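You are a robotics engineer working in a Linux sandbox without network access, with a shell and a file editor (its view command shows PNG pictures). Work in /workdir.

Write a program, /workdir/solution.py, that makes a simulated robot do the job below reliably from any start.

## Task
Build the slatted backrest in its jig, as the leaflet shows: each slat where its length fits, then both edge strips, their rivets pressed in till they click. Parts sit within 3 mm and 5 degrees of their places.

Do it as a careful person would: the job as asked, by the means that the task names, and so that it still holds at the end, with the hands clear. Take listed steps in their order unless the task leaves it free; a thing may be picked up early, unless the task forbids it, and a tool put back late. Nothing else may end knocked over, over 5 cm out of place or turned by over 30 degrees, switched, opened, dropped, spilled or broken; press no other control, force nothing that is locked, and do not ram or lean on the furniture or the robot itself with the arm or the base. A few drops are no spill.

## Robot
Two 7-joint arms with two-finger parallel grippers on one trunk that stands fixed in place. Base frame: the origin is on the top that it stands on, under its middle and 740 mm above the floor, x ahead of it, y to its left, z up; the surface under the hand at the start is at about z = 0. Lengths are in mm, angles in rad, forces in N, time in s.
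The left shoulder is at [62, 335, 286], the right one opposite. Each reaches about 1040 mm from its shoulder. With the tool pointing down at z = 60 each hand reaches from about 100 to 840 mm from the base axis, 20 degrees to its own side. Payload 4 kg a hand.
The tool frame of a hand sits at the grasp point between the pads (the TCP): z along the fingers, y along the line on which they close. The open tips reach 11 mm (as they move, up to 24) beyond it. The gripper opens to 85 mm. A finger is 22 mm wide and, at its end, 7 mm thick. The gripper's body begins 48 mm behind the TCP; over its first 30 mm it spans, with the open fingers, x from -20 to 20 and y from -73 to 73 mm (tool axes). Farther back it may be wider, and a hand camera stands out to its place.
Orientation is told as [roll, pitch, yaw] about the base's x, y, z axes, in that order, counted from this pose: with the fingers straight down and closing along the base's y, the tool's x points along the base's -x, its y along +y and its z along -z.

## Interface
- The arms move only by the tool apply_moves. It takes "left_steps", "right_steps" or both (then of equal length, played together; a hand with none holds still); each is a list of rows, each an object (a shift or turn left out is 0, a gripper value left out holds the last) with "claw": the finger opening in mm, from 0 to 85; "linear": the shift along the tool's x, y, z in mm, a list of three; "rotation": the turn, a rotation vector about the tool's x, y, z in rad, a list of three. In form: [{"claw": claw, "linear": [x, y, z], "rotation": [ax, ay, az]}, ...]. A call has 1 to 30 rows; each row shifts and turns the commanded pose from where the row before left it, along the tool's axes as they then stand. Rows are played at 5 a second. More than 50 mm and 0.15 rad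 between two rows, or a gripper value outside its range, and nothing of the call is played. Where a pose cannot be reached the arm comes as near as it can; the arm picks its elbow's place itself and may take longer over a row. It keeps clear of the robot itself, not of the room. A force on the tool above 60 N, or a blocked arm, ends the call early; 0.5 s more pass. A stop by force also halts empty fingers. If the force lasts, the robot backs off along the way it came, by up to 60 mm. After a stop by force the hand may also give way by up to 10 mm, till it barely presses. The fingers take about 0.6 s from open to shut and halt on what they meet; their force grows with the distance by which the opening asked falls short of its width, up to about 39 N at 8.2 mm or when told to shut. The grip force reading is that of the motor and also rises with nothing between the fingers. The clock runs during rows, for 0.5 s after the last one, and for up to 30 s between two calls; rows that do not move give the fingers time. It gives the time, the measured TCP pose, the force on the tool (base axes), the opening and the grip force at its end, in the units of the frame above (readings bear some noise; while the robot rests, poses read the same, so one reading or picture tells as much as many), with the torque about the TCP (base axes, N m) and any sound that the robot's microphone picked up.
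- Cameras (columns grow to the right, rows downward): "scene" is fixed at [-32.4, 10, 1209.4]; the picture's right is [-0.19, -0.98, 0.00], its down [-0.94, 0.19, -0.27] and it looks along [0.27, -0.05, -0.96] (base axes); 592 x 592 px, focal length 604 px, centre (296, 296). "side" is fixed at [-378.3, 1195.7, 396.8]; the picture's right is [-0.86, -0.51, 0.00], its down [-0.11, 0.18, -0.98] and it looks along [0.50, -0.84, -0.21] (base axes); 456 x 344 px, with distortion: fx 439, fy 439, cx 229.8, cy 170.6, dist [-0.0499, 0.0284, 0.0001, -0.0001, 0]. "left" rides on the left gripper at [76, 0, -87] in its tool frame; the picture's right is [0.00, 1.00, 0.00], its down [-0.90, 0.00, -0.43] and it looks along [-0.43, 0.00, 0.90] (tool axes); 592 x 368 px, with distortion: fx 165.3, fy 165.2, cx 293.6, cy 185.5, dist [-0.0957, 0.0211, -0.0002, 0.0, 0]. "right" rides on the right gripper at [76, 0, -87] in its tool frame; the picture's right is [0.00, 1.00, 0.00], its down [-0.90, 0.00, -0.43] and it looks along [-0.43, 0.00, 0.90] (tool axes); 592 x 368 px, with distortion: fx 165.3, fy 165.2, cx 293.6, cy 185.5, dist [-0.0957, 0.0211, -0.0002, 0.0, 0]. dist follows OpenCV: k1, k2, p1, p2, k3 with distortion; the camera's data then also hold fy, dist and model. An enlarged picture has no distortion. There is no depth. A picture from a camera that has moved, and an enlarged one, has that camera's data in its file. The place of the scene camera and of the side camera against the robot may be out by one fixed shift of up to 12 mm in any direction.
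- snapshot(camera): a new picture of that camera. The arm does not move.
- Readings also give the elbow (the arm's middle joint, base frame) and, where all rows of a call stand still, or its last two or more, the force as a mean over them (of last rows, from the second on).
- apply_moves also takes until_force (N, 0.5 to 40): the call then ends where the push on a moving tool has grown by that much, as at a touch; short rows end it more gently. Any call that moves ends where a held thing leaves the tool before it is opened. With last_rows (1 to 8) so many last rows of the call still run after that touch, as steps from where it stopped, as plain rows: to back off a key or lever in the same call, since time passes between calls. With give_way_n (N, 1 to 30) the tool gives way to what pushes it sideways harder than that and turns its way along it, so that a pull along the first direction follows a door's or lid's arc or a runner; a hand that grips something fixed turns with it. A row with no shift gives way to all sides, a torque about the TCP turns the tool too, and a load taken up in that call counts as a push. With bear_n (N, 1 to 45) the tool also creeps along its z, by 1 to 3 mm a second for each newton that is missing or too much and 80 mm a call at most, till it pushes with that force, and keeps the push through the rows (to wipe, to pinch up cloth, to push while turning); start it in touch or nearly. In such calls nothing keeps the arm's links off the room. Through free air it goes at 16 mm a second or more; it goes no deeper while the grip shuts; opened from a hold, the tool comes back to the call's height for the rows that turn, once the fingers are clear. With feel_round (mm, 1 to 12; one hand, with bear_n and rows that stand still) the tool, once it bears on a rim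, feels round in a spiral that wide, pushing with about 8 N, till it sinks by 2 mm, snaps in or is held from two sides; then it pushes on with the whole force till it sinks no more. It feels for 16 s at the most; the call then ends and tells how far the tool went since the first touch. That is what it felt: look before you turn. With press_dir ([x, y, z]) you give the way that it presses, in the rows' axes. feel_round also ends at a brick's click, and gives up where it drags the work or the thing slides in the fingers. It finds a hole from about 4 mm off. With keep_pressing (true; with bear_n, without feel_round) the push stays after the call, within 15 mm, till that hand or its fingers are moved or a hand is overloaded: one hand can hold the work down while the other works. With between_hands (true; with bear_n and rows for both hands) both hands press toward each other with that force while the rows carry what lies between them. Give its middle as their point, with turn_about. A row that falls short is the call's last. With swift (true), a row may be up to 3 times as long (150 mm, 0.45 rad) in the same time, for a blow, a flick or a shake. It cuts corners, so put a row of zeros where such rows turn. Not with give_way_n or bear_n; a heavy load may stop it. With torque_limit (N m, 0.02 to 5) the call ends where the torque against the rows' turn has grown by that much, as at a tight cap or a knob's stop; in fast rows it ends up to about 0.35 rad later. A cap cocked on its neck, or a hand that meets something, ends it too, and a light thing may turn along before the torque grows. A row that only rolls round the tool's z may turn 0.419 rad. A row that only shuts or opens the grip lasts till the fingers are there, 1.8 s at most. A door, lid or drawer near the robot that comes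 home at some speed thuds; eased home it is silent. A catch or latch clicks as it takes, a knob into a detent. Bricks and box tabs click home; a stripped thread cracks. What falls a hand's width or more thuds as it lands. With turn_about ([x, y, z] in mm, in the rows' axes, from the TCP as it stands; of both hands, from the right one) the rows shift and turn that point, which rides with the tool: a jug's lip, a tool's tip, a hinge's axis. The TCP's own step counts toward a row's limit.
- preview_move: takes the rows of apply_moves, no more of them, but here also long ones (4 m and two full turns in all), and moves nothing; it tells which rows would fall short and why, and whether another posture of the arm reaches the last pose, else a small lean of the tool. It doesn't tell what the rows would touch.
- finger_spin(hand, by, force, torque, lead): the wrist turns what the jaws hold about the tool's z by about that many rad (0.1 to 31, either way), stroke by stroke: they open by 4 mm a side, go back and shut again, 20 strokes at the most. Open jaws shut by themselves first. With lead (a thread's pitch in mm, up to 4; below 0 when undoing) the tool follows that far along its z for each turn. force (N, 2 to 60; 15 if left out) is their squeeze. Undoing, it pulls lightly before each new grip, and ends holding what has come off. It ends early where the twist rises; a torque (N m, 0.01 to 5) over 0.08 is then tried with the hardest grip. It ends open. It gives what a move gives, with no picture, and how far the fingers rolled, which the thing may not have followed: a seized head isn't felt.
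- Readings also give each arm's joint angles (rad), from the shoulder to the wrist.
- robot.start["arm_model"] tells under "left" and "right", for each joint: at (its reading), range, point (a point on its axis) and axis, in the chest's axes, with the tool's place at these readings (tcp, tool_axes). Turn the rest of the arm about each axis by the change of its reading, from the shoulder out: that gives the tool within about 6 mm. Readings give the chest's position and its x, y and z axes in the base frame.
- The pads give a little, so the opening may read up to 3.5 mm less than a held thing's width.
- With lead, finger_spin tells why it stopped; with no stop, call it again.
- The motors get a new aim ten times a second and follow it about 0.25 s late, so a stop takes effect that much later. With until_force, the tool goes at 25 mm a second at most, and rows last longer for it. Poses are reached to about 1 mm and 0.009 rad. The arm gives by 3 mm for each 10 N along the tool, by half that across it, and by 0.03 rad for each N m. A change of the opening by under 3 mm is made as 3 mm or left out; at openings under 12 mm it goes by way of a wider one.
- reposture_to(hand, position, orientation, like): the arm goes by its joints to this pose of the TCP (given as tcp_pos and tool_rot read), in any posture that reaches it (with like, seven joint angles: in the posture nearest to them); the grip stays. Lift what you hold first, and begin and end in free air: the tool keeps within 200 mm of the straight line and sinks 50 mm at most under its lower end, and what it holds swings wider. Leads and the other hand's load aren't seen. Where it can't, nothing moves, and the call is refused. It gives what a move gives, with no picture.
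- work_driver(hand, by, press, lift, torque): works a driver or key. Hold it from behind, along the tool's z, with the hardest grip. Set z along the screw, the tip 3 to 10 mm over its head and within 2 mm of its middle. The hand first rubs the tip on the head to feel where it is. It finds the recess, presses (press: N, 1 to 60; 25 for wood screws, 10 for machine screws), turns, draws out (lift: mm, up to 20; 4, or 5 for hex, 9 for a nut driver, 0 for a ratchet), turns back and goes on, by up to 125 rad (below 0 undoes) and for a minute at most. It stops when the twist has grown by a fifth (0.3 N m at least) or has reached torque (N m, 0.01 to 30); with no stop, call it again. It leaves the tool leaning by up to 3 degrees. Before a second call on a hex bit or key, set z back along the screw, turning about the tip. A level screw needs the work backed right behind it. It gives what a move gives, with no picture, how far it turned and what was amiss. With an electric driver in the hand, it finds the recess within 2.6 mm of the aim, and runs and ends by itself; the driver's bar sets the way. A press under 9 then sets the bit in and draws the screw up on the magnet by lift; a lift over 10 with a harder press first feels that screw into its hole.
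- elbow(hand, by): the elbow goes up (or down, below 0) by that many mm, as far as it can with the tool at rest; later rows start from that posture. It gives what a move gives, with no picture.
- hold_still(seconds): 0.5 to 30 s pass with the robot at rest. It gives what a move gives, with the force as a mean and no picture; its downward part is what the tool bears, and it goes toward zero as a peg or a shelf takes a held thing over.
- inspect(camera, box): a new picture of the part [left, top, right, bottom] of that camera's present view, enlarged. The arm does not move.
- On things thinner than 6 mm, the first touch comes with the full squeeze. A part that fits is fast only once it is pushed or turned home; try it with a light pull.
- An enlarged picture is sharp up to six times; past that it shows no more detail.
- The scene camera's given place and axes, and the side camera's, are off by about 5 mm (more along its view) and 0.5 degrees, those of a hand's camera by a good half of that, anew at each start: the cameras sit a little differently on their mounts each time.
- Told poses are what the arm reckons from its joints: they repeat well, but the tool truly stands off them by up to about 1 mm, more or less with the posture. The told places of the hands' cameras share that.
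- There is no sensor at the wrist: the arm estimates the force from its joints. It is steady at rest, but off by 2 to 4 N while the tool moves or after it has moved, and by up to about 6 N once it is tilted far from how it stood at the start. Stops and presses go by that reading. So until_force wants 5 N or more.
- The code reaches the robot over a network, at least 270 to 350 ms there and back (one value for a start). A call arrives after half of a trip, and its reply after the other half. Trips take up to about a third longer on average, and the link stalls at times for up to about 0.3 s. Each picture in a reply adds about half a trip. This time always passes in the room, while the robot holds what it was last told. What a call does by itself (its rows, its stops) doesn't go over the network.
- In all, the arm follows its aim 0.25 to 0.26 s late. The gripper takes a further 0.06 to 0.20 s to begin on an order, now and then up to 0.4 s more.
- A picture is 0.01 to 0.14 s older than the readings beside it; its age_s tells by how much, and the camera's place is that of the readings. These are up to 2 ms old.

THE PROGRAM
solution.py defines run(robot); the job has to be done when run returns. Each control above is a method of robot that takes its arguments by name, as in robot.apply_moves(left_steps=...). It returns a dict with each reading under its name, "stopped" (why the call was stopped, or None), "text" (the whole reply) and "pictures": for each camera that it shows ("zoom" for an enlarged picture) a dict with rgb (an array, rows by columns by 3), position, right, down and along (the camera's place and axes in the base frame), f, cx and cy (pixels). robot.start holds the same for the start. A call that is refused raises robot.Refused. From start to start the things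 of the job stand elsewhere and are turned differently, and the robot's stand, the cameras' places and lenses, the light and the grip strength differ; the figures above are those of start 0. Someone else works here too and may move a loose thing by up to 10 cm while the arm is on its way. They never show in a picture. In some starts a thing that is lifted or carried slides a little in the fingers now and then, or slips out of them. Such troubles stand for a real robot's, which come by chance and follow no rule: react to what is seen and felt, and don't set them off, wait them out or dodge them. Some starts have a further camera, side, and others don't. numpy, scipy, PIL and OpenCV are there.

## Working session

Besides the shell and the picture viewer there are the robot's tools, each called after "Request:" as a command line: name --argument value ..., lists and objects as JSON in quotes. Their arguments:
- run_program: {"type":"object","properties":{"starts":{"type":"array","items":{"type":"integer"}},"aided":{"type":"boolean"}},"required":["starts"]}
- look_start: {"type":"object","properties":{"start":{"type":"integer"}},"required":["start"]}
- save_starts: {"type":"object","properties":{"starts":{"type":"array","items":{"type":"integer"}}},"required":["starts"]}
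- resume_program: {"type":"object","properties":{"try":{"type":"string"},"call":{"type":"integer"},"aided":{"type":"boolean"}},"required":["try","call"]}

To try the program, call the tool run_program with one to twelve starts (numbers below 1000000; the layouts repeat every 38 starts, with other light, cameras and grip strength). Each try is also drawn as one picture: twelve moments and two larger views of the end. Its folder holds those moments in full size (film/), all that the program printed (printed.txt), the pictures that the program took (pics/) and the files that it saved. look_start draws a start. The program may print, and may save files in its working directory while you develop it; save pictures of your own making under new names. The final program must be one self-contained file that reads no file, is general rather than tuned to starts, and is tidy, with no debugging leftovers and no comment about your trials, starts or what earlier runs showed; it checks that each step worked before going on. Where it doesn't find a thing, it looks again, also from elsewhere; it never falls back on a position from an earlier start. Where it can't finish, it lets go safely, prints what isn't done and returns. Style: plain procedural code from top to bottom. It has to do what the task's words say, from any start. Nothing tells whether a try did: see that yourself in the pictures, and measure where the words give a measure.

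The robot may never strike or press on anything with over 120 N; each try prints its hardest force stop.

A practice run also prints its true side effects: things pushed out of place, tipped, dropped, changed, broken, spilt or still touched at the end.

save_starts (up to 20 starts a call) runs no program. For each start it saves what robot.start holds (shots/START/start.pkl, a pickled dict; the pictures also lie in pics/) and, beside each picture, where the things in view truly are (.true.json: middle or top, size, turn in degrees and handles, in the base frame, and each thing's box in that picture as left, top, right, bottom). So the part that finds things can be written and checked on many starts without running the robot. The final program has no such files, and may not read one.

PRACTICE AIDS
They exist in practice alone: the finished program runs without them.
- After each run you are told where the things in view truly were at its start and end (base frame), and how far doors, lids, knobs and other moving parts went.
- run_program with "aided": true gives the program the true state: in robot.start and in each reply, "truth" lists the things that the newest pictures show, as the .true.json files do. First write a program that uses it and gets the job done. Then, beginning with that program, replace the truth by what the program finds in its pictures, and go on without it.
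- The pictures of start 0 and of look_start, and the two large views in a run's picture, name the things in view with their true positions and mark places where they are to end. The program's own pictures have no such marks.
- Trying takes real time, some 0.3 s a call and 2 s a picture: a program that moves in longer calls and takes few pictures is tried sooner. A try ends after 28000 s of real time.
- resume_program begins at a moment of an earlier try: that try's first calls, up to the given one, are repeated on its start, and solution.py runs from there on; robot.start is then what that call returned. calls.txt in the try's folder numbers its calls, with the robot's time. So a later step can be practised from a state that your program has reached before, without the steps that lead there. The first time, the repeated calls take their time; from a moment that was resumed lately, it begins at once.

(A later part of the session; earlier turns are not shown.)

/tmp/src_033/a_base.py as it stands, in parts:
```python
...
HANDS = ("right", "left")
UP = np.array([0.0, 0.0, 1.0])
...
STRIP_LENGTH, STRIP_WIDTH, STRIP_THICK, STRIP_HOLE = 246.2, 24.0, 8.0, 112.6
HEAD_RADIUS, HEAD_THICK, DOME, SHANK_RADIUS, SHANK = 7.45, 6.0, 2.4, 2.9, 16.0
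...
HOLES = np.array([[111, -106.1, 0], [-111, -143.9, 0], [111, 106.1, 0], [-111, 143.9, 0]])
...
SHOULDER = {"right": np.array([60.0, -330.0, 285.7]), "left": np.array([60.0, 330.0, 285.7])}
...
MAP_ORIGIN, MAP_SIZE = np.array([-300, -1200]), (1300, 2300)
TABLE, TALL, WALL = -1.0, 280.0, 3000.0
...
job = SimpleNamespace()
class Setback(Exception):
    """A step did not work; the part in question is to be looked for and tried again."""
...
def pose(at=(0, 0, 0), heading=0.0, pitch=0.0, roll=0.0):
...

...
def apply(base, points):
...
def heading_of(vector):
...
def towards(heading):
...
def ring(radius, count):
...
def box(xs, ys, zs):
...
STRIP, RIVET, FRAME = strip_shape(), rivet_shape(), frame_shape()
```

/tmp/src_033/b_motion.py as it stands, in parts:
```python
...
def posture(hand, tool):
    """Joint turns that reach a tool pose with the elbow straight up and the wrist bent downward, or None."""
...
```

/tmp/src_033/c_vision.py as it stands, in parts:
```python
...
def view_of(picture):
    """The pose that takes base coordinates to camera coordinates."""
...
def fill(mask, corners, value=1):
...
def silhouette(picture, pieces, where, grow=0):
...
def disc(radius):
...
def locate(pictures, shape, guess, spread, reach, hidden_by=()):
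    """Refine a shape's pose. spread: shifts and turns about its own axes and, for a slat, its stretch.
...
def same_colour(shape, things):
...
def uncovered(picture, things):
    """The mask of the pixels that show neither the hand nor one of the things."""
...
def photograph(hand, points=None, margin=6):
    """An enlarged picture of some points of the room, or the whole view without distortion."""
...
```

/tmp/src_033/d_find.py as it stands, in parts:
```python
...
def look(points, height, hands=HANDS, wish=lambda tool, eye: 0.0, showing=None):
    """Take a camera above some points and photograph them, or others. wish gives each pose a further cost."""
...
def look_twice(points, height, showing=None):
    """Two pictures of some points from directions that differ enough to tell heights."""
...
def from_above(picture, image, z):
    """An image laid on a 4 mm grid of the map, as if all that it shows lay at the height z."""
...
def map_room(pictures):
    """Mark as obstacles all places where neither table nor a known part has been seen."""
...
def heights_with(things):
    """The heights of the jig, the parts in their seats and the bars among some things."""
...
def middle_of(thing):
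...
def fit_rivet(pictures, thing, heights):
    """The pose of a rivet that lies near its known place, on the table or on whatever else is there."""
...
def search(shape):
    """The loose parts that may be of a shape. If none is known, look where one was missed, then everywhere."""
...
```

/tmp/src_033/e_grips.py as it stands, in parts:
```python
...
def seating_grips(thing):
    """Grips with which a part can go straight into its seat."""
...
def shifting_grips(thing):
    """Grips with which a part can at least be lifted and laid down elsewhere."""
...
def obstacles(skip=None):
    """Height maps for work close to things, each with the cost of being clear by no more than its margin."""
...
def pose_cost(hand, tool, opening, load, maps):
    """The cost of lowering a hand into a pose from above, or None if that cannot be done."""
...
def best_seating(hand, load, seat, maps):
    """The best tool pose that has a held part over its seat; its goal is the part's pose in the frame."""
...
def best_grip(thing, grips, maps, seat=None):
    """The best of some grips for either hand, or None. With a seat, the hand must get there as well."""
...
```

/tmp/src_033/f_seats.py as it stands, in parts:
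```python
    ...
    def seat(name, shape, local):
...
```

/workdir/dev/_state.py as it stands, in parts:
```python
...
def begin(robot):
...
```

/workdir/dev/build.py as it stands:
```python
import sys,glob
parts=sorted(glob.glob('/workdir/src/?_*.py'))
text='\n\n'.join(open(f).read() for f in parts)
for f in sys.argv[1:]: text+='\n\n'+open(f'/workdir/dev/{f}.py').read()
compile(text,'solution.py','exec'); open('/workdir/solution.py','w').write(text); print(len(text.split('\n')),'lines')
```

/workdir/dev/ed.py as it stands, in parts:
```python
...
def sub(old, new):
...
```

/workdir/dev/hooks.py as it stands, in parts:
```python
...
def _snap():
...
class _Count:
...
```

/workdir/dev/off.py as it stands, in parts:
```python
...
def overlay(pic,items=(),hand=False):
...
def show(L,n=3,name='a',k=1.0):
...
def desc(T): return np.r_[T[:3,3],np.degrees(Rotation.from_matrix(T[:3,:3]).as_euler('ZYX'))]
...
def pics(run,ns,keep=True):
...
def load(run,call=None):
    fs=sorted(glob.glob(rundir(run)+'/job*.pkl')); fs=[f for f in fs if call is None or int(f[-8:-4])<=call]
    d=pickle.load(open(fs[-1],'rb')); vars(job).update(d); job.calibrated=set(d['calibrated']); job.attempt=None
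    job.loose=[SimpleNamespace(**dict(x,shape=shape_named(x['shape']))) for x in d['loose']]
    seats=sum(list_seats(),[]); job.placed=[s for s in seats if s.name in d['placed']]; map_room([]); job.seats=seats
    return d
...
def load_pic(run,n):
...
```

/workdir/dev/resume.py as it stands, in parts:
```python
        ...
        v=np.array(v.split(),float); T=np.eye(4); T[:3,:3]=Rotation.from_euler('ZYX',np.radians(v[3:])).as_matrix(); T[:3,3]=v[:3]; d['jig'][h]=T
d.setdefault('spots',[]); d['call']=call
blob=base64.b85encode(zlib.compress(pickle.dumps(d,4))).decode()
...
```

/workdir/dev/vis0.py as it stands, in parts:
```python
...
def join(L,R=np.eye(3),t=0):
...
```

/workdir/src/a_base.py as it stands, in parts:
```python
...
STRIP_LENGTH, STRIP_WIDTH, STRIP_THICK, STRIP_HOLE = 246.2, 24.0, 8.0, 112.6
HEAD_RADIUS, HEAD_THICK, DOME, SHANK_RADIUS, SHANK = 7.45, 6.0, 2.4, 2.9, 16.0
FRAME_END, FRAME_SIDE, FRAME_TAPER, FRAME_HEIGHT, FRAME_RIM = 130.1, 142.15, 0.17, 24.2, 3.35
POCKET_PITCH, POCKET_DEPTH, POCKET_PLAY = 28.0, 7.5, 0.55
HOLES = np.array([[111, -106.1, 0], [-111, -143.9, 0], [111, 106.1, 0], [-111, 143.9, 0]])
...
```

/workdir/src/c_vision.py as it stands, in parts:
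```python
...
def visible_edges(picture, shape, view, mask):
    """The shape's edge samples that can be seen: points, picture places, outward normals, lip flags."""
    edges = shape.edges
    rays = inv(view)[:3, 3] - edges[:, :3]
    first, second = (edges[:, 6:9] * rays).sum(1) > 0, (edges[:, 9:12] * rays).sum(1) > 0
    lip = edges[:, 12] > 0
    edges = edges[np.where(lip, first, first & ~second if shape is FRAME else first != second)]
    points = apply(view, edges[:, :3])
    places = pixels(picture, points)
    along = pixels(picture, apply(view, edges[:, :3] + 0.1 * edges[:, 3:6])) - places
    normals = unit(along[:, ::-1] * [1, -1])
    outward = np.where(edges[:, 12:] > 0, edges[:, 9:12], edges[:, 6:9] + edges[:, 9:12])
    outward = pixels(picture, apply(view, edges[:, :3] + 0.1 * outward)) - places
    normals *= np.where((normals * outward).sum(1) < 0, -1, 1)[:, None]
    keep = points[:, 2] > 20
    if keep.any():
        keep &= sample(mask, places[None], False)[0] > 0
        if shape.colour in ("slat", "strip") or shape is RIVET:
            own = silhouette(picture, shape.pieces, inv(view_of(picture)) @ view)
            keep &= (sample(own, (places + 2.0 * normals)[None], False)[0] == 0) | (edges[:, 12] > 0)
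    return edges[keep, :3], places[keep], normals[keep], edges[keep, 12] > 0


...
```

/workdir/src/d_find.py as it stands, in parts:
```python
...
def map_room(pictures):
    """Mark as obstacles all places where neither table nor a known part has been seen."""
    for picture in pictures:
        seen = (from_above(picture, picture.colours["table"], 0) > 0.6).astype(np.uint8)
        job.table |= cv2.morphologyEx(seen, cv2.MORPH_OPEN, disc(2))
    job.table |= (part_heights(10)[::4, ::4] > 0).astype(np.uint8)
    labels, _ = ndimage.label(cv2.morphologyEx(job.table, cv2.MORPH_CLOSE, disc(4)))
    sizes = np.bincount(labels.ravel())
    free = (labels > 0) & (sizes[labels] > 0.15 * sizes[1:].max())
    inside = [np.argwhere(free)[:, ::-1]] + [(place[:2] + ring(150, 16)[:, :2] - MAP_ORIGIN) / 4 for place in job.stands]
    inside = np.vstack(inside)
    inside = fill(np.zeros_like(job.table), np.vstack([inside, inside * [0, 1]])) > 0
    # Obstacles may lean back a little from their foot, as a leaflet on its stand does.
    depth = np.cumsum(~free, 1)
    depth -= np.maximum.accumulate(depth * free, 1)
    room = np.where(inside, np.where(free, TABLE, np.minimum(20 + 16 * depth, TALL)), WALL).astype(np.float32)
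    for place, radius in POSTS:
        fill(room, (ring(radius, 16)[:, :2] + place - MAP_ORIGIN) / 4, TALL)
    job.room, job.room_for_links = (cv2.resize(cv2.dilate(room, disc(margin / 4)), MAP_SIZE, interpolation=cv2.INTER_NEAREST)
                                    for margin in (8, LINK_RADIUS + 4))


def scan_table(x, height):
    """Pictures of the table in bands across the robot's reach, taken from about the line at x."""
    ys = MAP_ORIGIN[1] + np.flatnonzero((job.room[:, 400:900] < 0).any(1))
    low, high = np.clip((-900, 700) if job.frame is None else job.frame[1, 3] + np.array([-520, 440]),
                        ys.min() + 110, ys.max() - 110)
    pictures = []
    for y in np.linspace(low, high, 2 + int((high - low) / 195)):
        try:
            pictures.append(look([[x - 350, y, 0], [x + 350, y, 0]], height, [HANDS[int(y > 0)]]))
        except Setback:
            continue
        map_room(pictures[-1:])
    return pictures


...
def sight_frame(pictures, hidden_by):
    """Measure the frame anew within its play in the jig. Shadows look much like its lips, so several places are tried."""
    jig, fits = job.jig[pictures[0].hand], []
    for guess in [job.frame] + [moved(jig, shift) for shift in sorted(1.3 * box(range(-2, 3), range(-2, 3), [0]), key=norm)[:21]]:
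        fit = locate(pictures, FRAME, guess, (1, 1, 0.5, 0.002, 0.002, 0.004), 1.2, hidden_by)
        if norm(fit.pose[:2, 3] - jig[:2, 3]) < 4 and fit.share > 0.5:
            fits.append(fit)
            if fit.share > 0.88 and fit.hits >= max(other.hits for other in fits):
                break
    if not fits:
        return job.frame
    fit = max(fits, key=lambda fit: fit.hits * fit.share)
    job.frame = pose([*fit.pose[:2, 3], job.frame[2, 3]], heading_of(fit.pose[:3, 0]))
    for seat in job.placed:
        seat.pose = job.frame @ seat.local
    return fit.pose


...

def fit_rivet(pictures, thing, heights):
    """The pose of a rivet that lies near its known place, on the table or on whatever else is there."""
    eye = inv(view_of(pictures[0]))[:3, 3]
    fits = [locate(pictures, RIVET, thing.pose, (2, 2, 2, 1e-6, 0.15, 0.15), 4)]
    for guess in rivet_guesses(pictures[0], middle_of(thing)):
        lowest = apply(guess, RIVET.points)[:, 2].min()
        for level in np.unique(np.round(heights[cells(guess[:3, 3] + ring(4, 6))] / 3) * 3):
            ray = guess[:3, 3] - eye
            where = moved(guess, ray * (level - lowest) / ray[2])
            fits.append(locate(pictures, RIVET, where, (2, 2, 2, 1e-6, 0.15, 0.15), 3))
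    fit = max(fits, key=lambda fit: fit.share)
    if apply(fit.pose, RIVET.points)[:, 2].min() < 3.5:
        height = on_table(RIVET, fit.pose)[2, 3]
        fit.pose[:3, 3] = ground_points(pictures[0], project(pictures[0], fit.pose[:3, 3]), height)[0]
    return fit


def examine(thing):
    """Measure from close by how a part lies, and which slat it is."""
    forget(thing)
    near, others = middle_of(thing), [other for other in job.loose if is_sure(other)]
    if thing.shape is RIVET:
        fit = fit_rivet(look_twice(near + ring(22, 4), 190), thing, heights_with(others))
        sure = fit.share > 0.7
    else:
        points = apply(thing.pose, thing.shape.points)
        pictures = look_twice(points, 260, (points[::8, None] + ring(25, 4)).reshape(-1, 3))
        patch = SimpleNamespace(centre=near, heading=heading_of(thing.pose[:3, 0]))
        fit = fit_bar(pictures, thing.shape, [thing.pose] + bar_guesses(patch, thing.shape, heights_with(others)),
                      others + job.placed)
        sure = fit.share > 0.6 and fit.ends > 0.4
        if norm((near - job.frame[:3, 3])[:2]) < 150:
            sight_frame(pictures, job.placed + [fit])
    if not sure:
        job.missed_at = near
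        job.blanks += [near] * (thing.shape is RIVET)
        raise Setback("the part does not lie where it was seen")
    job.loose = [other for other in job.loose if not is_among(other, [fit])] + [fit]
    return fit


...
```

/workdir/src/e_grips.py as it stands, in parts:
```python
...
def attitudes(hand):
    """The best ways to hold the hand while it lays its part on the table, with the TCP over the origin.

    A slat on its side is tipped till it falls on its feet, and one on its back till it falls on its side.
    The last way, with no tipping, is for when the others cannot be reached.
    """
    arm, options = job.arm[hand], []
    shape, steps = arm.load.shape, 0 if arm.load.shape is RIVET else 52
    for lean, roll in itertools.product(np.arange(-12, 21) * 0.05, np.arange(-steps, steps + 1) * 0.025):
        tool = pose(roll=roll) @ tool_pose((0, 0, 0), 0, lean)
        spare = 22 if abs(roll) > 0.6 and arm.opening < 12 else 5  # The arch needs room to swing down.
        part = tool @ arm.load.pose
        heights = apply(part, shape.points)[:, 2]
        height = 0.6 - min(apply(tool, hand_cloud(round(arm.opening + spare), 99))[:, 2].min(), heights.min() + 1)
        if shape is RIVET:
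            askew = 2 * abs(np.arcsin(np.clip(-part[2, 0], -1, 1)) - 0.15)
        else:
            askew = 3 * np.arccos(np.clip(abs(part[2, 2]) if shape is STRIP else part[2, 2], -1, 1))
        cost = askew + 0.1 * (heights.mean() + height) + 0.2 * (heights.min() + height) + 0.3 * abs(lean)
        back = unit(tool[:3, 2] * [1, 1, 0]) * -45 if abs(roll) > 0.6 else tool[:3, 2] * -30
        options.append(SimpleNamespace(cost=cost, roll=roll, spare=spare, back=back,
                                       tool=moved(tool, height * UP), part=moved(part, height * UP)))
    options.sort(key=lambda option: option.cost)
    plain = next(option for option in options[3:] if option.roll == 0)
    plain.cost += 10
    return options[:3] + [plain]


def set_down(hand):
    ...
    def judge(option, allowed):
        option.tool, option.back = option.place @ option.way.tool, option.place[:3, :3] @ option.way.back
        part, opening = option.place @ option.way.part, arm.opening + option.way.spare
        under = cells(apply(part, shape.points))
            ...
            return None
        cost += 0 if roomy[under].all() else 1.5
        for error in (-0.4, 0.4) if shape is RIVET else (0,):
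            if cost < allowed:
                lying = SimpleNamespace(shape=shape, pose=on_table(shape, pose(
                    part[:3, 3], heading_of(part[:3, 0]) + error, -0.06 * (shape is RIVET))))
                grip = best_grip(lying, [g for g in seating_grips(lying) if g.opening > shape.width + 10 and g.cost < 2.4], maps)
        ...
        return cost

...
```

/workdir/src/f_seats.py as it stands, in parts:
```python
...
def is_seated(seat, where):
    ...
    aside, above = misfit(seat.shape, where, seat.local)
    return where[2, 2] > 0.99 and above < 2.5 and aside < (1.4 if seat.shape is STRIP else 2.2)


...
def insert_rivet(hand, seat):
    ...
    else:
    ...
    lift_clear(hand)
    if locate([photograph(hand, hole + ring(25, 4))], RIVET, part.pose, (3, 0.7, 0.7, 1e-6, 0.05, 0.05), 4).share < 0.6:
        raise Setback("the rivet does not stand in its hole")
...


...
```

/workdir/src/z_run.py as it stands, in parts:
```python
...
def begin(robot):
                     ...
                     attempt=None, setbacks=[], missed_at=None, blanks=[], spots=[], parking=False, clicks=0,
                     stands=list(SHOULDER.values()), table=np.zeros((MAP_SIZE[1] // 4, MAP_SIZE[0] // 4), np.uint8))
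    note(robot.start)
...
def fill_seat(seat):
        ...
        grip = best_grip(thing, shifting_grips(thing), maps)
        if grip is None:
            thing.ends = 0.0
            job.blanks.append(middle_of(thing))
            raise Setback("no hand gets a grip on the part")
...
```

View /workdir/view/a.png

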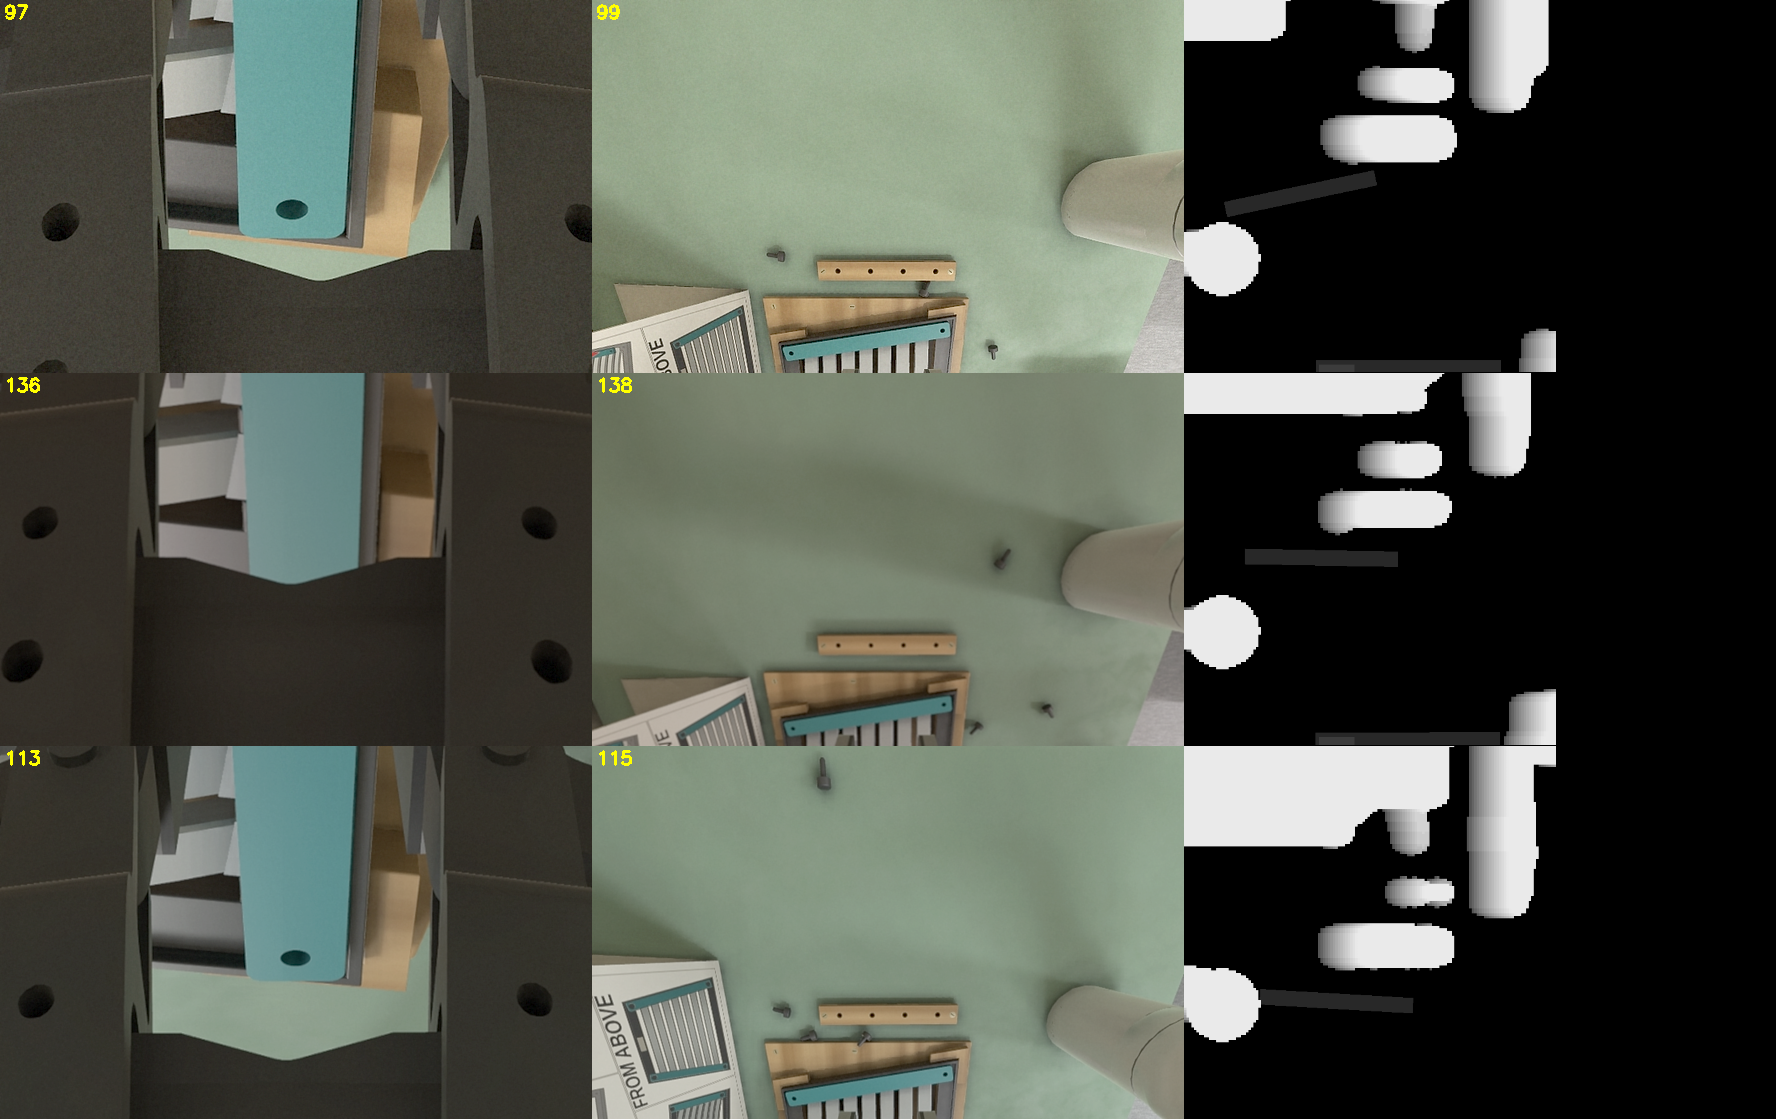

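```bash
cd /workdir; cat > /tmp/e1.py <<'E'
exec(open('/workdir/dev/ed.py').read())
sub('''    return where[2, 2] > 0.99 and above < 2.5 and aside < (1.4 if seat.shape is STRIP else 2.2)''',
'''    # A slat gets that low only in its pockets, while a strip lies freely within the rim.
    return where[2, 2] > 0.99 and (above < 4.5 and aside < 1.5 if seat.shape is STRIP else above < 2.8 and aside < 7)''')
sub('''    fit = max(fits, key=lambda fit: fit.hits * fit.share)
''','''    fit = max(fits, key=lambda fit: fit.hits * fit.share * np.exp(-sum(norm(fit.pose[:2, 3] - known[:2, 3]) ** 2
                                                                       for known in (jig, job.frame)) / 32))
''')
sub('''            askew = 2 * abs(np.arcsin(np.clip(-part[2, 0], -1, 1)) - 0.15)''','''            askew = 5 * abs(np.arcsin(np.clip(-part[2, 0], -1, 1)) - RIVET_SLANT)''')
sub('''heading_of(part[:3, 0]) + error, -0.06 * (shape is RIVET))))''','''heading_of(part[:3, 0]) + error, RIVET_SLANT * (shape is RIVET))))''')
sub('''HEAD_RADIUS, HEAD_THICK, DOME, SHANK_RADIUS, SHANK = 7.45, 6.0, 2.4, 2.9, 16.0
''','''HEAD_RADIUS, HEAD_THICK, DOME, SHANK_RADIUS, SHANK = 7.45, 6.0, 2.4, 2.9, 16.0
RIVET_SLANT = 0.3  # Of a rivet that rests on its tip and the edge of its head.
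''')
E
python /tmp/e1.py; grep '== strip 2' runs/033_start42/log.txt | head -2; grep '== strip 2' runs/033_start50/log.txt | head -2;  grep '== strip 2' runs/033_start44/log.txt | head -2; grep '== strip' runs/033_start48/log.txt | head -2; cat > dev/x7.py <<'E'
def run(robot):
    robot = _Count(robot)
    begin(robot)
    thing = search(STRIP)[0]; print(desc(thing.pose))
    ends = apply(thing.pose, box((-80, 80), [0], [0])); near = max(ends, key=lambda p: p[0])
    for k in range(8):
        goal = near + 300 * towards(k * np.pi / 4)
        try:
            p = look(near, 427, job.calibrated, lambda tool, eye: norm((eye - goal)[:2]) / 25, near + ring(260, 8))
            print(k, p.n, p.hand, p.told[:3, 3], desc(p.tool), job.now)
        except Setback as e: print(k, e)
    _snap()
E
cat dev/one.py
```

```text
== strip 2 pic 98 call 282 t 457.7
== strip 2 pic 98 call 282 t 457.7
== strip 2 pic 114 call 352 t 571.5
== strip 2 pic 114 call 352 t 571.5
== strip 2 pic 137 call 398 t 626.2
== strip 2 pic 137 call 398 t 626.2
_fill1 = fill_seat; _first = []
def fill_seat(seat):
    _first.append(seat.name)
    if seat.name != _first[0]: raise _Abort()
    _fill1(seat)
```

```bash
cd /workdir; python dev/resume.py 033_start42 282; python dev/build.py hooks _state x7; sed -n 280,284p runs/033_start42/calls.txt | cut -c1-150
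```

```text
8515 bytes; placed ['slat 1', 'slat 2', 'slat 3', 'slat 4', 'slat 5', 'slat 6', 'slat 7', 'strip 1']
1978 lines
280 457.7 s apply_moves
281 458.1 s inspect
282 458.6 s inspect
283 464.0 s reposture_to
284 464.4 s inspect
```

Request:
resume_program --try "033_start42" --call 282

```text
start 42: the program ran to its end; ended at 549 s after 30 calls; force stops 0; side effects: none; picture: runs/036_start42/film.png
truly, at the start (base frame, mm): back slat middle [376.0, 205.0, 14.0], turned 0.0 degrees; back slat middle [406.0, 253.0, 14.0], turned -1.0 degrees; back slat middle [345.0, 301.0, 14.0], turned -4.0 degrees; back slat middle [388.0, 363.0, 14.0], turned -5.0 degrees; back slat middle [337.0, -293.0, 14.0], turned 1.0 degrees; back slat middle [286.0, -337.0, 14.0], turned -177.0 degrees; back slat middle [376.0, -419.0, 14.0], turned -3.0 degrees; edge strip middle [187.0, 435.0, 4.0], turned 102.0 degrees; edge strip middle [392.0, -474.0, 4.0], turned -91.0 degrees; push rivet middle [140.0, -11.0, 8.0], turned -165.0 degrees; push rivet middle [275.0, -215.0, 6.0], turned -84.0 degrees; push rivet middle [162.0, -110.0, 8.0], turned -150.0 degrees; push rivet middle [482.0, -260.0, 8.0], turned -117.0 degrees; leaflet middle [635.0, -5.0, 133.0], turned -92.0 degrees; backrest frame middle [361.0, -15.0, 19.0], turned -90.0 degrees
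truly, at the end (base frame, mm): back slat middle [362.0, -16.0, 30.0], turned -90.0 degrees; back slat middle [278.0, -16.0, 30.0], turned -90.0 degrees; back slat middle [418.0, -16.0, 30.0], turned -90.0 degrees; back slat middle [334.0, -16.0, 30.0], turned -90.0 degrees; back slat middle [446.0, -16.0, 30.0], turned 90.0 degrees; back slat middle [306.0, -15.0, 30.0], turned -90.0 degrees; back slat middle [390.0, -16.0, 30.0], turned -90.0 degrees; edge strip middle [187.0, 435.0, 4.0], turned 102.0 degrees; edge strip middle [361.0, -140.0, 28.0], turned -80.0 degrees; push rivet middle [140.0, -11.0, 8.0], turned -165.0 degrees; push rivet middle [275.0, -215.0, 6.0], turned -84.0 degrees; push rivet middle [162.0, -110.0, 8.0], turned -150.0 degrees; push rivet middle [482.0, -260.0, 8.0], turned -118.0 degrees; backrest frame middle [362.0, -16.0, 19.0], turned -90.0 degrees; leaflet middle [635.0, -5.0, 133.0], turned -92.0 degrees
truly, parts that move: way bar (green end pushed in: it drives in; red: o slides from -5 (shut) to 5 (open) mm: 5 at the start, 5 to 5 on the way, 5 at the end
[187.21 437.17   0.3   11.96   0.     0.  ]
0 104 left [565.3 454.5 426.9] [535.7  524.   340.5  -67.3   -0.11 180.  ] 495.4
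1 105 left [476.7 665.2 427.2] [405.8  694.1  340.2  -22.72  -0.23 179.89] 498.4
2 106 left [265.3 753.  427.3] [194.4  723.   340.5   22.61  -0.23 179.77] 501.5
3 107 left [ 54.4 665.2 427.4] [  24.7   594.7   340.6    67.59   -0.23 -179.89] 504.5
4 108 left [-33.5 454.  427.3] [  57.2   491.3   366.6  -157.43   17.02  179.89] 511.8
5 no camera gets a view there
6 109 right [265.2 154.  426.7] [194.7  125.6  340.3   22.32  -0.11 179.89] 540.2
7 110 left [477.6 242.9 426.6] [ 406.8   212.8   340.5    22.49    0.11 -179.71] 548.8
```

```bash
cd /workdir; cat > /tmp/v2.py <<'E'
exec(open('/workdir/dev/off.py').read())
run='036_start42'; d=load(run)
P=pics(run,range(104,111))
free=job.room[::4,::4]<0
levels=[20,35,50,70,95,125,160,200]
top=np.full(free.shape,280.)
for p in P:
    clear=np.maximum(p.colours['table'],1-uncovered(p,job.loose))
    for z in levels:
        s=(from_above(p,clear,z)>0.6).astype(np.uint8); s=cv2.morphologyEx(s,cv2.MORPH_OPEN,disc(1))
        top[s>0]=np.minimum(top[s>0],z)
top[job.table>0]=0
sub=top[(1200+300)//4:(1200+800)//4,300//4:900//4]
im=cv2.applyColorMap(np.clip(sub/280*255,0,255).astype(np.uint8)[::-1],cv2.COLORMAP_JET)[...,::-1]
L=[overlay(p) for p in P]+[cv2.resize(im,(450,375),interpolation=cv2.INTER_NEAREST)]
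show(L,3)
for x in (240,280,320,360): print(x,top[(1200+460)//4:(1200+640)//4,(300+x)//4].astype(int))
E
python /tmp/v2.py
```

```text
240 [ 0  0  0  0  0  0  0  0  0  0 35 35 50 50 50 50 50 50 35 35 35 35 20 20  0  0  0  0  0  0  0  0  0  0  0  0  0  0  0  0  0  0  0  0  0]
280 [ 0  0  0  0  0  0  0  0 20 35 35 50 50 50 70 70 50 50 50 35 35 35 20 20  0  0  0  0  0  0  0  0  0  0  0  0  0  0  0  0  0  0  0  0  0]
320 [20 20  0  0  0  0  0  0  0 35 35 50 50 50 70 70 70 50 50 50 35 35 20 20  0  0  0  0  0  0  0  0  0  0 50 50 35 35 35 35 20 20 20  0  0]
360 [20 20  0  0  0  0  0  0  0 35 35 50 50 50 70 70 70 50 50 50 35 35 20 20  0  0  0  0  0  0  0  0  0 20 20 50 20 20 20 35 20 20 20  0  0]
```

View /workdir/view/a.png

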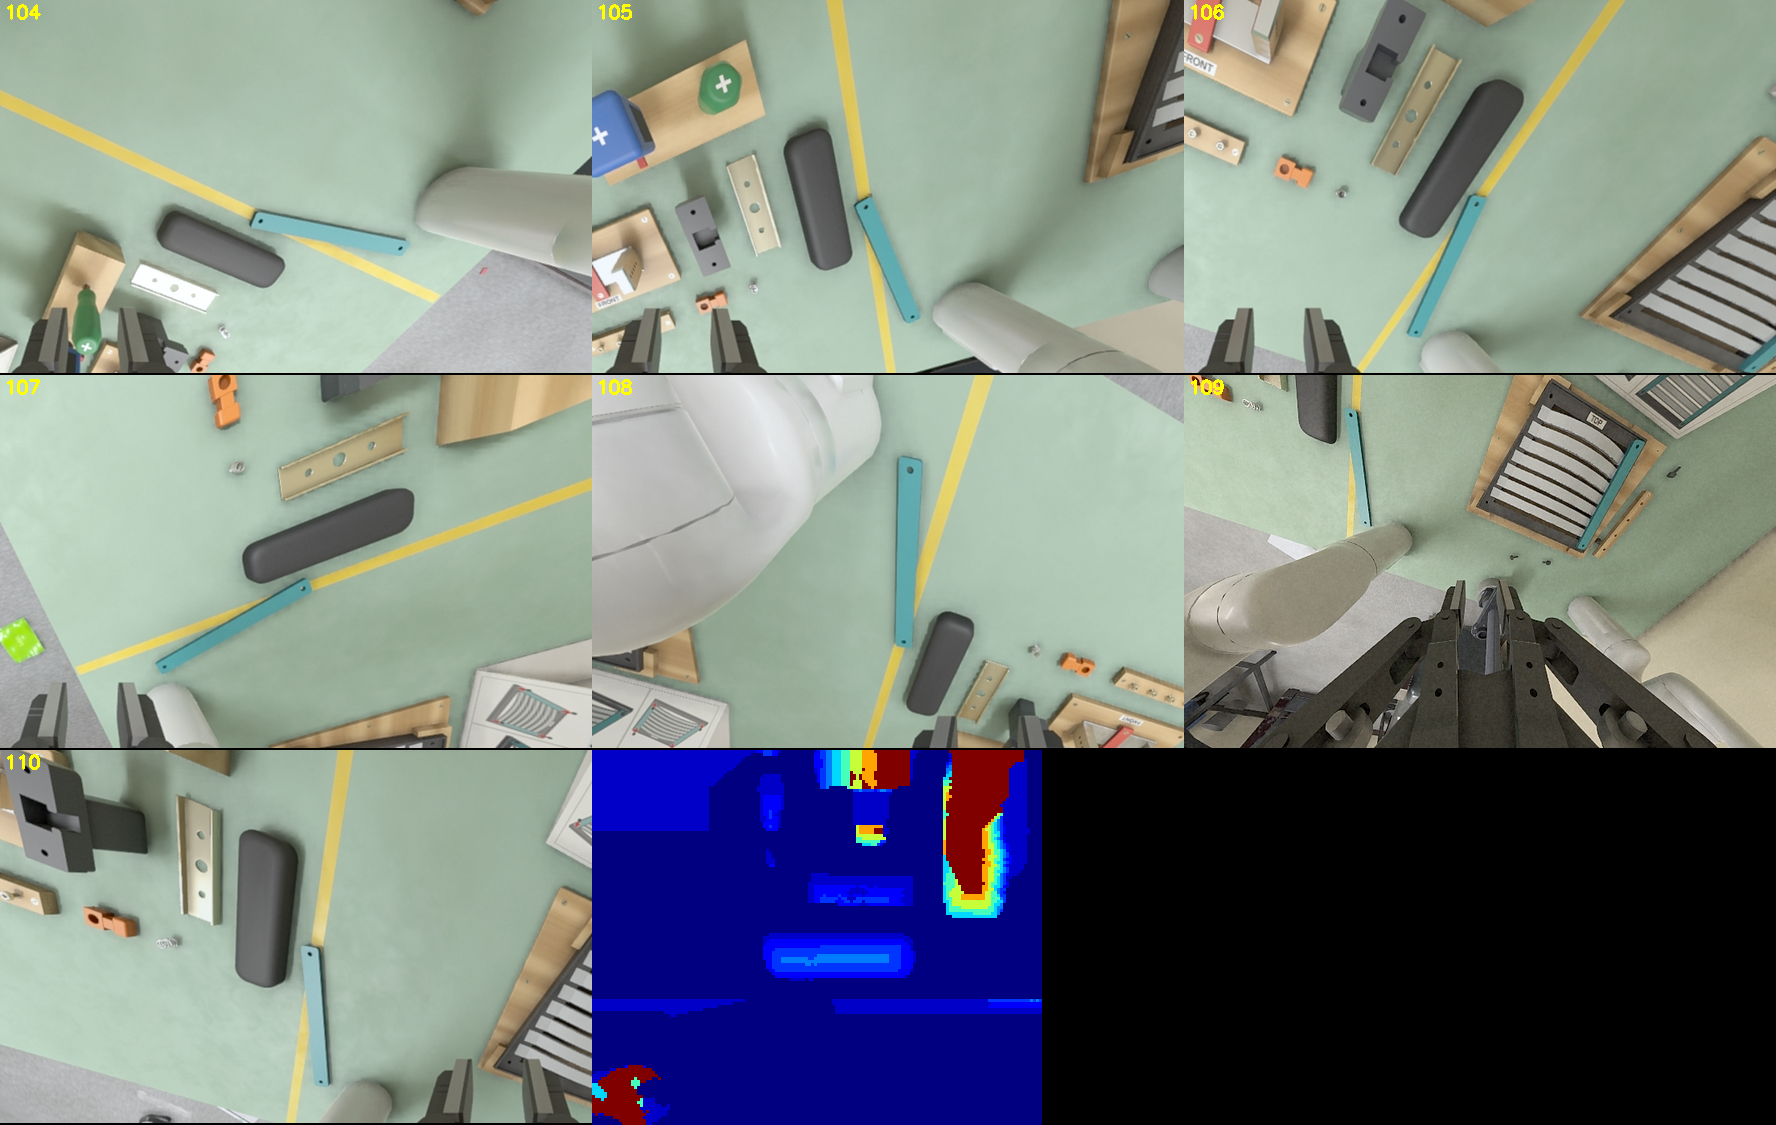

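```bash
cd /workdir; cat > /tmp/e2.py <<'E'
exec(open('/workdir/dev/ed.py').read())
sub('''    room = np.where(inside, np.where(free, TABLE, np.minimum(20 + 16 * depth, TALL)), WALL).astype(np.float32)
''','''    room = np.where(inside, np.where(free, TABLE, np.minimum(20 + 16 * depth, job.tops)), WALL).astype(np.float32)
''')
sub('''def scan_table(x, height):''','''def gauge_obstacles(point):
    """Look at a point from all sides. Obstacles near it end below the lines along which the table is seen."""
    near = fill(np.zeros_like(job.table), (ring(220, 16) + point - [*MAP_ORIGIN, 0])[:, :2] / 4)
    for side in ring(300, 8):
        with contextlib.suppress(Setback):
            picture = look(point, 427, job.calibrated, lambda tool, eye: norm((eye - point - side)[:2]) / 25, point + ring(260, 8))
            clear = np.maximum(picture.colours["table"], 1 - uncovered(picture, job.loose))
            for z in (*range(20, 100, 8), 120, 160, 200):
                seen = cv2.morphologyEx(near & (from_above(picture, clear, z) > 0.6), cv2.MORPH_OPEN, disc(1))
                job.tops = np.minimum(job.tops, np.where(seen, z, TALL))
            map_room([picture])


def scan_table(x, height):''')
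sub('''stands=list(SHOULDER.values()), table=np.zeros((MAP_SIZE[1] // 4, MAP_SIZE[0] // 4), np.uint8))''',
'''stands=list(SHOULDER.values()), table=np.zeros((MAP_SIZE[1] // 4, MAP_SIZE[0] // 4), np.uint8),
                     tops=TALL, gauged=[])''')
E
python /tmp/e2.py
sed -i "s/^    d=pickle.load(open(fs\[-1\],'rb')); vars(job).update(d);/    d=pickle.load(open(fs[-1],'rb')); job.tops=TALL; job.gauged=[]; vars(job).update(d);/" dev/off.py
sed -i "s/d.setdefault('spots',\[\]);/d.setdefault('spots',[]); d.setdefault('tops',280.); d.setdefault('gauged',[]);/" dev/resume.py
cat > /tmp/v3.py <<'E'
exec(open('/workdir/dev/off.py').read())
import time
run='036_start42'; d=load(run); f0=job.frame.copy()
P=pics(run,range(104,111)); it=iter(P)
def look(*a,**k):
    try: return next(it)
    except StopIteration: raise Setback()
gauge_obstacles(np.array([265.,454,0])); tops=job.tops.copy(); table=job.table.copy()
print(tops[(1200+460)//4:(1200+640)//4,(300+280)//4].astype(int))
for run,call in (('033_start42',282),('033_start44',398),('033_start50',352),('033_start48',36)):
    load(run,call); sh=int(round((job.frame[1,3]-f0[1,3])/4)); job.tops=np.roll(tops,sh,0); map_room([])
    for thing in [x for x in job.loose if x.shape is STRIP and x.pose[0,3]<260]:
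        maps=obstacles(thing); t=time.time()
        g=best_grip(thing,shifting_grips(thing),maps)
        ok=[x for x in shifting_grips(thing) for h in HANDS if pose_cost(h,x.tool,x.opening,None,maps) is not None]
        print(run,desc(thing.pose),len(ok),g and (g.hand,round(g.cost,1),round(g.total,1),desc(g.tool),g.opening),round(time.time()-t,1))
E
python /tmp/v3.py
```

```text
[20 20 20 20 20 20 20 20 20 28 36 44 44 52 60 52 52 44 44 36 36 28 20 20 20 20 20 20 20 20 20 20 20 20 20 20 20 20 20 20 20 20 20 20 20]
033_start42 [187.35 436.41   0.3   11.93   0.     0.  ] 43 ('left', np.float64(3.3), np.float64(3.3), array([194.41, 437.9 ,  25.63,  11.93,  31.51, 180.  ]), np.float64(35.00000000000006)) 1.2
033_start44 [220.91 451.3    0.3  178.97   0.     0.  ] 207 ('left', np.float64(3.1), np.float64(3.2), array([222.63, 451.27,  26.76,  -1.03,  17.19, 180.  ]), np.float64(35.0)) 1.3
033_start50 [245.67 338.48   0.3  176.86   0.     0.  ] 347 ('left', np.float64(3.1), np.float64(3.3), array([247.38, 338.39,  26.76,  -3.14,  17.19, 180.  ]), np.float64(35.00000000000006)) 1.5
033_start48 [ 251.77 -436.38    0.3   179.85    0.      0.  ] 270 ('right', np.float64(3.1), np.float64(3.7), array([ 253.48, -436.39,   26.76,   -0.15,   17.19,  180.  ]), np.float64(35.0)) 1.4
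033_start48 [234.87 456.31   0.3  176.36   0.     0.  ] 217 ('left', np.float64(4.2), np.float64(4.4), array([214.24, 457.62,  26.76,  -3.64,  17.19, 180.  ]), np.float64(35.0)) 1.4
```

```bash
cd /workdir; cat > /tmp/v4.py <<'E'
exec(open('/workdir/dev/off.py').read())
load('033_start45',369); seat=job.seats[9]
thing=min(job.loose,key=lambda x:norm(x.pose[:2,3]-[513,223])); thing.pose=pose((513.54,223.28,7.87),np.radians(30.33),np.radians(-2.5))
maps=obstacles(thing)
for g in seating_grips(thing):
    if g.opening>25:
        load_=SimpleNamespace(shape=RIVET,pose=inv(g.tool)@thing.pose)
        print(round(g.cost,1),desc(g.tool),[(pose_cost(h,g.tool,g.opening,None,maps),posture(h,g.tool) is not None,(lambda s:s and round(s.total,1))(best_seating(h,load_,seat,maps))) for h in HANDS])
print(job.calibrated)
E
python /tmp/v4.py
```

```text
1.2 [497.14 213.69  18.62  30.33 -60.5  180.  ] [(None, False, np.float64(0.3)), (None, False, np.float64(0.3))]
1.6 [497.99 214.18  20.36  30.33 -60.5  180.  ] [(None, False, np.float64(0.3)), (None, False, np.float64(0.3))]
1.9 [498.84 214.68  22.1   30.33 -60.5  180.  ] [(None, False, np.float64(0.3)), (None, False, np.float64(0.3))]
2.2 [499.69 215.18  23.84  30.33 -60.5  180.  ] [(None, False, np.float64(0.3)), (None, False, np.float64(0.3))]
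1.2 [497.83 214.09  19.92  30.33 -56.5  180.  ] [(None, False, np.float64(0.3)), (None, False, np.float64(0.3))]
1.5 [498.78 214.65  21.58  30.33 -56.5  180.  ] [(None, False, np.float64(0.3)), (None, False, np.float64(0.3))]
1.9 [499.74 215.2   23.25  30.33 -56.5  180.  ] [(None, False, np.float64(0.3)), (None, False, np.float64(0.3))]
2.2 [500.69 215.76  24.92  30.33 -56.5  180.  ] [(None, False, np.float64(0.3)), (None, False, np.float64(0.3))]
1.2 [498.59 214.54  21.16  30.33 -52.5  180.  ] [(None, False, np.float64(0.3)), (None, False, np.float64(0.3))]
1.6 [499.65 215.15  22.74  30.33 -52.5  180.  ] [(None, False, np.float64(0.3)), (None, False, np.float64(0.3))]
2.0 [500.7  215.77  24.33  30.33 -52.5  180.  ] [(None, False, np.float64(0.3)), (None, False, np.float64(0.3))]
2.4 [501.75 216.38  25.92  30.33 -52.5  180.  ] [(None, False, np.float64(0.3)), (None, False, np.float64(0.3))]
{'right', 'left'}
```

```bash
cd /workdir; cat > /tmp/e3.py <<'E'
exec(open('/workdir/dev/ed.py').read())
sub('''for error in (-0.4, 0.4) if shape is RIVET else (0,):''','''for error in (0, -0.3, 0.3) if shape is RIVET else (0,):''')
sub('''    keep = points[:, 2] > 20
    if keep.any():
''','''    keep = points[:, 2] > 20
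    for strip in same_colour(STRIP, job.placed) if shape is RIVET else ():
        keep &= (abs(apply(inv(view_of(picture) @ strip.pose), points)) > STRIP.points.max(0) + [0, 0, 0.5]).any(1)
    if keep.any():
''')
sub('''    if thing.shape is RIVET:
        fit = fit_rivet(look_twice(near + ring(22, 4), 190), thing, heights_with(others))
        sure = fit.share > 0.7
''','''    if thing.shape is RIVET:
        pictures = look_twice(near + ring(22, 4), 190)
        fit = fit_rivet(pictures, thing, heights_with(others))
        sure = fit.share > 0.7 and greyness(pictures[0], fit) > 0.75
''')
sub('''def examine(thing):''','''def greyness(picture, thing):
    mask = silhouette(picture, thing.shape.pieces, thing.pose)
    return (mask * np.maximum(picture.colours["grey"], picture.colours["dark"])).sum() / max(mask.sum(), 1)


def examine(thing):''')
sub('''    fits = [locate(pictures, RIVET, thing.pose, (2, 2, 2, 1e-6, 0.15, 0.15), 4)]
''','''    in_holes = [pose(hole + (STRIP_THICK + 5.5) * UP, 0, np.pi / 2) for hole in apply(job.frame, HOLES)
                if norm((hole - thing.pose[:3, 3])[:2]) < 15]
    fits = [locate(pictures, RIVET, guess, (2, 2, 2, 1e-6, 0.15, 0.15), 4) for guess in [thing.pose] + in_holes]
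''')
sub('''        if grip is None:
            thing.ends = 0.0
''','''        if grip is None and all(norm(middle_of(thing) - place) > 60 for place in job.gauged):
            job.gauged.append(middle_of(thing))
            gauge_obstacles(middle_of(thing))
            return
        if grip is None:
            thing.ends = 0.0
''')
E
python /tmp/e3.py; cat > /tmp/v5.py <<'E'
exec(open('/workdir/dev/off.py').read())
import itertools
for r in sorted(glob.glob('/workdir/runs/033_*')):
    run=r.split('/')[-1]; F=pickle.load(open(r+'/fits.pkl','rb'))
    best={}
    for ps,name,g,T,sh,e in F:
        if name=='rivet' and (len(ps)==2 or abs(g[2,0]+1)<1e-9) and sh>=best.get(tuple(ps),(0,))[0]: best[tuple(ps)]=(sh,T,g)
    out=[]
    for ps,(sh,T,g) in best.items():
        load_pic(run,ps[0]); P=pics(run,ps)
        if len(ps)==1:
            f=locate(P,RIVET,g,(3, 0.7, 0.7, 1e-6, 0.05, 0.05), 4); out.append(f'[hole {sh:.2f}>{f.share:.2f} g{greyness(P[0],f):.2f} z{f.pose[2,3]:.0f}]')
        else: out.append(f'{sh:.2f}/g{greyness(P[0],SimpleNamespace(shape=RIVET,pose=T)):.2f}')
    print(run,' '.join(out))
E
python /tmp/v5.py
```

```text
033_start40 
033_start41 0.97/g0.81 0.97/g0.69 0.99/g0.74 0.99/g0.76 0.99/g0.60 0.53/g0.99 0.99/g0.79 0.96/g0.77 0.99/g0.73 1.00/g0.78 [hole 0.65>1.00 g0.73 z36] 0.99/g0.73 0.97/g0.64 [hole 0.63>1.00 g0.74 z36] 1.00/g0.78 0.98/g0.77 0.98/g0.78 0.99/g0.78 [hole 0.79>1.00 g0.76 z37] 0.97/g0.73 1.00/g0.74 [hole 0.68>1.00 g0.75 z36]
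033_start42 
033_start43 0.96/g0.79 0.99/g0.78 [hole 0.56>0.92 g0.69 z37] 0.99/g0.97 0.98/g0.76 0.99/g0.70 [hole 0.41>0.36 g0.41 z37] 0.99/g0.94 1.00/g0.73 [hole 0.60>1.00 g0.77 z36] 0.95/g0.97 0.76/g0.00 1.00/g0.77 [hole 0.76>0.96 g0.65 z36]
033_start44 
033_start45 0.99/g0.74 0.96/g0.76 0.99/g0.76 0.99/g0.72 0.98/g0.75 0.97/g0.76 0.97/g0.75 1.00/g0.70 [hole 0.42>0.57 g0.49 z39] 0.81/g0.94 1.00/g0.93 1.00/g0.74 1.00/g0.70 [hole 0.69>0.93 g0.66 z36] 0.98/g0.89 0.96/g0.90 1.00/g0.72 [hole 0.71>0.94 g0.64 z37] 1.00/g0.74 0.98/g0.73 0.99/g0.75 0.98/g0.72 0.97/g0.75 0.95/g0.75 0.99/g0.70 [hole 0.60>0.90 g0.75 z37] 0.99/g0.74 [hole 0.43>0.65 g0.52 z37] 0.86/g0.96
033_start46 0.97/g0.82 0.98/g0.81 0.98/g0.80 0.97/g0.79 1.00/g0.82 0.99/g0.80 0.98/g0.78 0.99/g0.79 0.97/g0.79 0.98/g0.79 0.99/g0.80 0.99/g0.75 [hole 0.54>0.92 g0.69 z36] 0.98/g0.96 0.99/g0.74 0.99/g0.73 [hole 0.58>1.00 g0.75 z36] 0.99/g0.96 0.98/g0.74 [hole 0.58>0.91 g0.69 z37] 0.92/g0.97 0.98/g0.75 0.96/g0.71 0.98/g0.69 [hole 0.55>1.00 g0.69 z36] 0.96/g0.96
033_start47 0.97/g0.77 0.98/g0.74 0.97/g0.82 0.99/g0.80 0.93/g0.85 1.00/g0.73 0.99/g0.80 0.97/g0.79 0.98/g0.75 0.99/g0.71 [hole 0.51>0.89 g0.76 z36] 1.00/g0.96 0.99/g0.76 0.99/g0.71 [hole 0.57>1.00 g0.75 z36] 1.00/g0.96 0.99/g0.75 [hole 0.63>0.93 g0.78 z37] 1.00/g0.71 [hole 0.58>0.96 g0.69 z36] 0.96/g0.97
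033_start48 
033_start49 0.98/g0.81 0.99/g0.73 0.99/g0.65 [hole 0.58>0.98 g0.75 z37] 0.97/g0.97 1.00/g0.81 0.98/g0.76 0.97/g0.80 0.99/g0.71 [hole 0.67>1.00 g0.67 z37] 1.00/g0.80 [hole 0.61>0.96 g0.67 z37] 1.00/g0.77 [hole 0.71>1.00 g0.69 z37]
033_start50 
033_start54 
```

```bash
cd /workdir; cat > /tmp/e4.py <<'E'
exec(open('/workdir/dev/ed.py').read())
sub("greyness(pictures[0], fit) > 0.75","greyness(pictures[0], fit) > 0.45")
sub('''    in_holes = [pose(hole + (STRIP_THICK + 5.5) * UP, 0, np.pi / 2) for hole in apply(job.frame, HOLES)
                if norm((hole - thing.pose[:3, 3])[:2]) < 15]
    fits = [locate(pictures, RIVET, guess, (2, 2, 2, 1e-6, 0.15, 0.15), 4) for guess in [thing.pose] + in_holes]
''','''    fits = [locate(pictures, RIVET, thing.pose, (2, 2, 2, 1e-6, 0.15, 0.15), 4)]
    fits += [fit_in_hole(pictures, hole) for hole in apply(job.frame, HOLES + STRIP_THICK * UP)
             if norm((hole - thing.pose[:3, 3])[:2]) < 15]
''')
sub('''def fit_rivet(pictures, thing, heights):''','''def fit_in_hole(pictures, hole):
    """The best fit of a rivet that stands in a strip's hole, at any depth."""
    return max((locate(pictures, RIVET, pose(hole + height * UP, 0, np.pi / 2), (2, 0.7, 0.7, 1e-6, 0.07, 0.07), 3)
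                for height in (5.5, 8.5, 11.5)), key=lambda fit: fit.share)


def fit_rivet(pictures, thing, heights):''')
sub('''    if locate([photograph(hand, hole + ring(25, 4))], RIVET, part.pose, (3, 0.7, 0.7, 1e-6, 0.05, 0.05), 4).share < 0.6:''',
'''    if fit_in_hole([photograph(hand, hole + ring(25, 4))], hole).share < 0.8:''')
E
python /tmp/e4.py; cat > /tmp/v6.py <<'E'
exec(open('/workdir/dev/off.py').read())
L=[]
for r in sorted(glob.glob('/workdir/runs/033_*')):
    run=r.split('/')[-1]; F=pickle.load(open(r+'/fits.pkl','rb')); out=[]
    for ps,name,g,T,sh,e in F:
        if name=='rivet' and len(ps)==1 and abs(g[2,0]+1)<1e-9:
            load_pic(run,ps[0]); P=pics(run,ps); f=fit_in_hole(P,g[:3,3]-5.5*UP); out.append(f'{f.share:.2f}/z{f.pose[2,3]:.0f}')
            if f.share<0.9: L.append(overlay(P[0],[(RIVET,f.pose)]))
    print(run,*out)
show(L,2)
E
python /tmp/v6.py
```

```text
033_start40
033_start41 1.00/z36 1.00/z36 1.00/z37 1.00/z36
033_start42
033_start43 0.92/z37 1.00/z43 1.00/z36 0.96/z36
033_start44
033_start45 0.74/z43 0.91/z36 0.96/z37 0.92/z36 1.00/z42
033_start46 0.94/z37 0.98/z36 0.92/z37 1.00/z36
033_start47 0.89/z36 1.00/z36 0.98/z36 0.94/z36
033_start48
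033_start49 0.98/z37 1.00/z37 0.96/z37 1.00/z37
033_start50
033_start54
```

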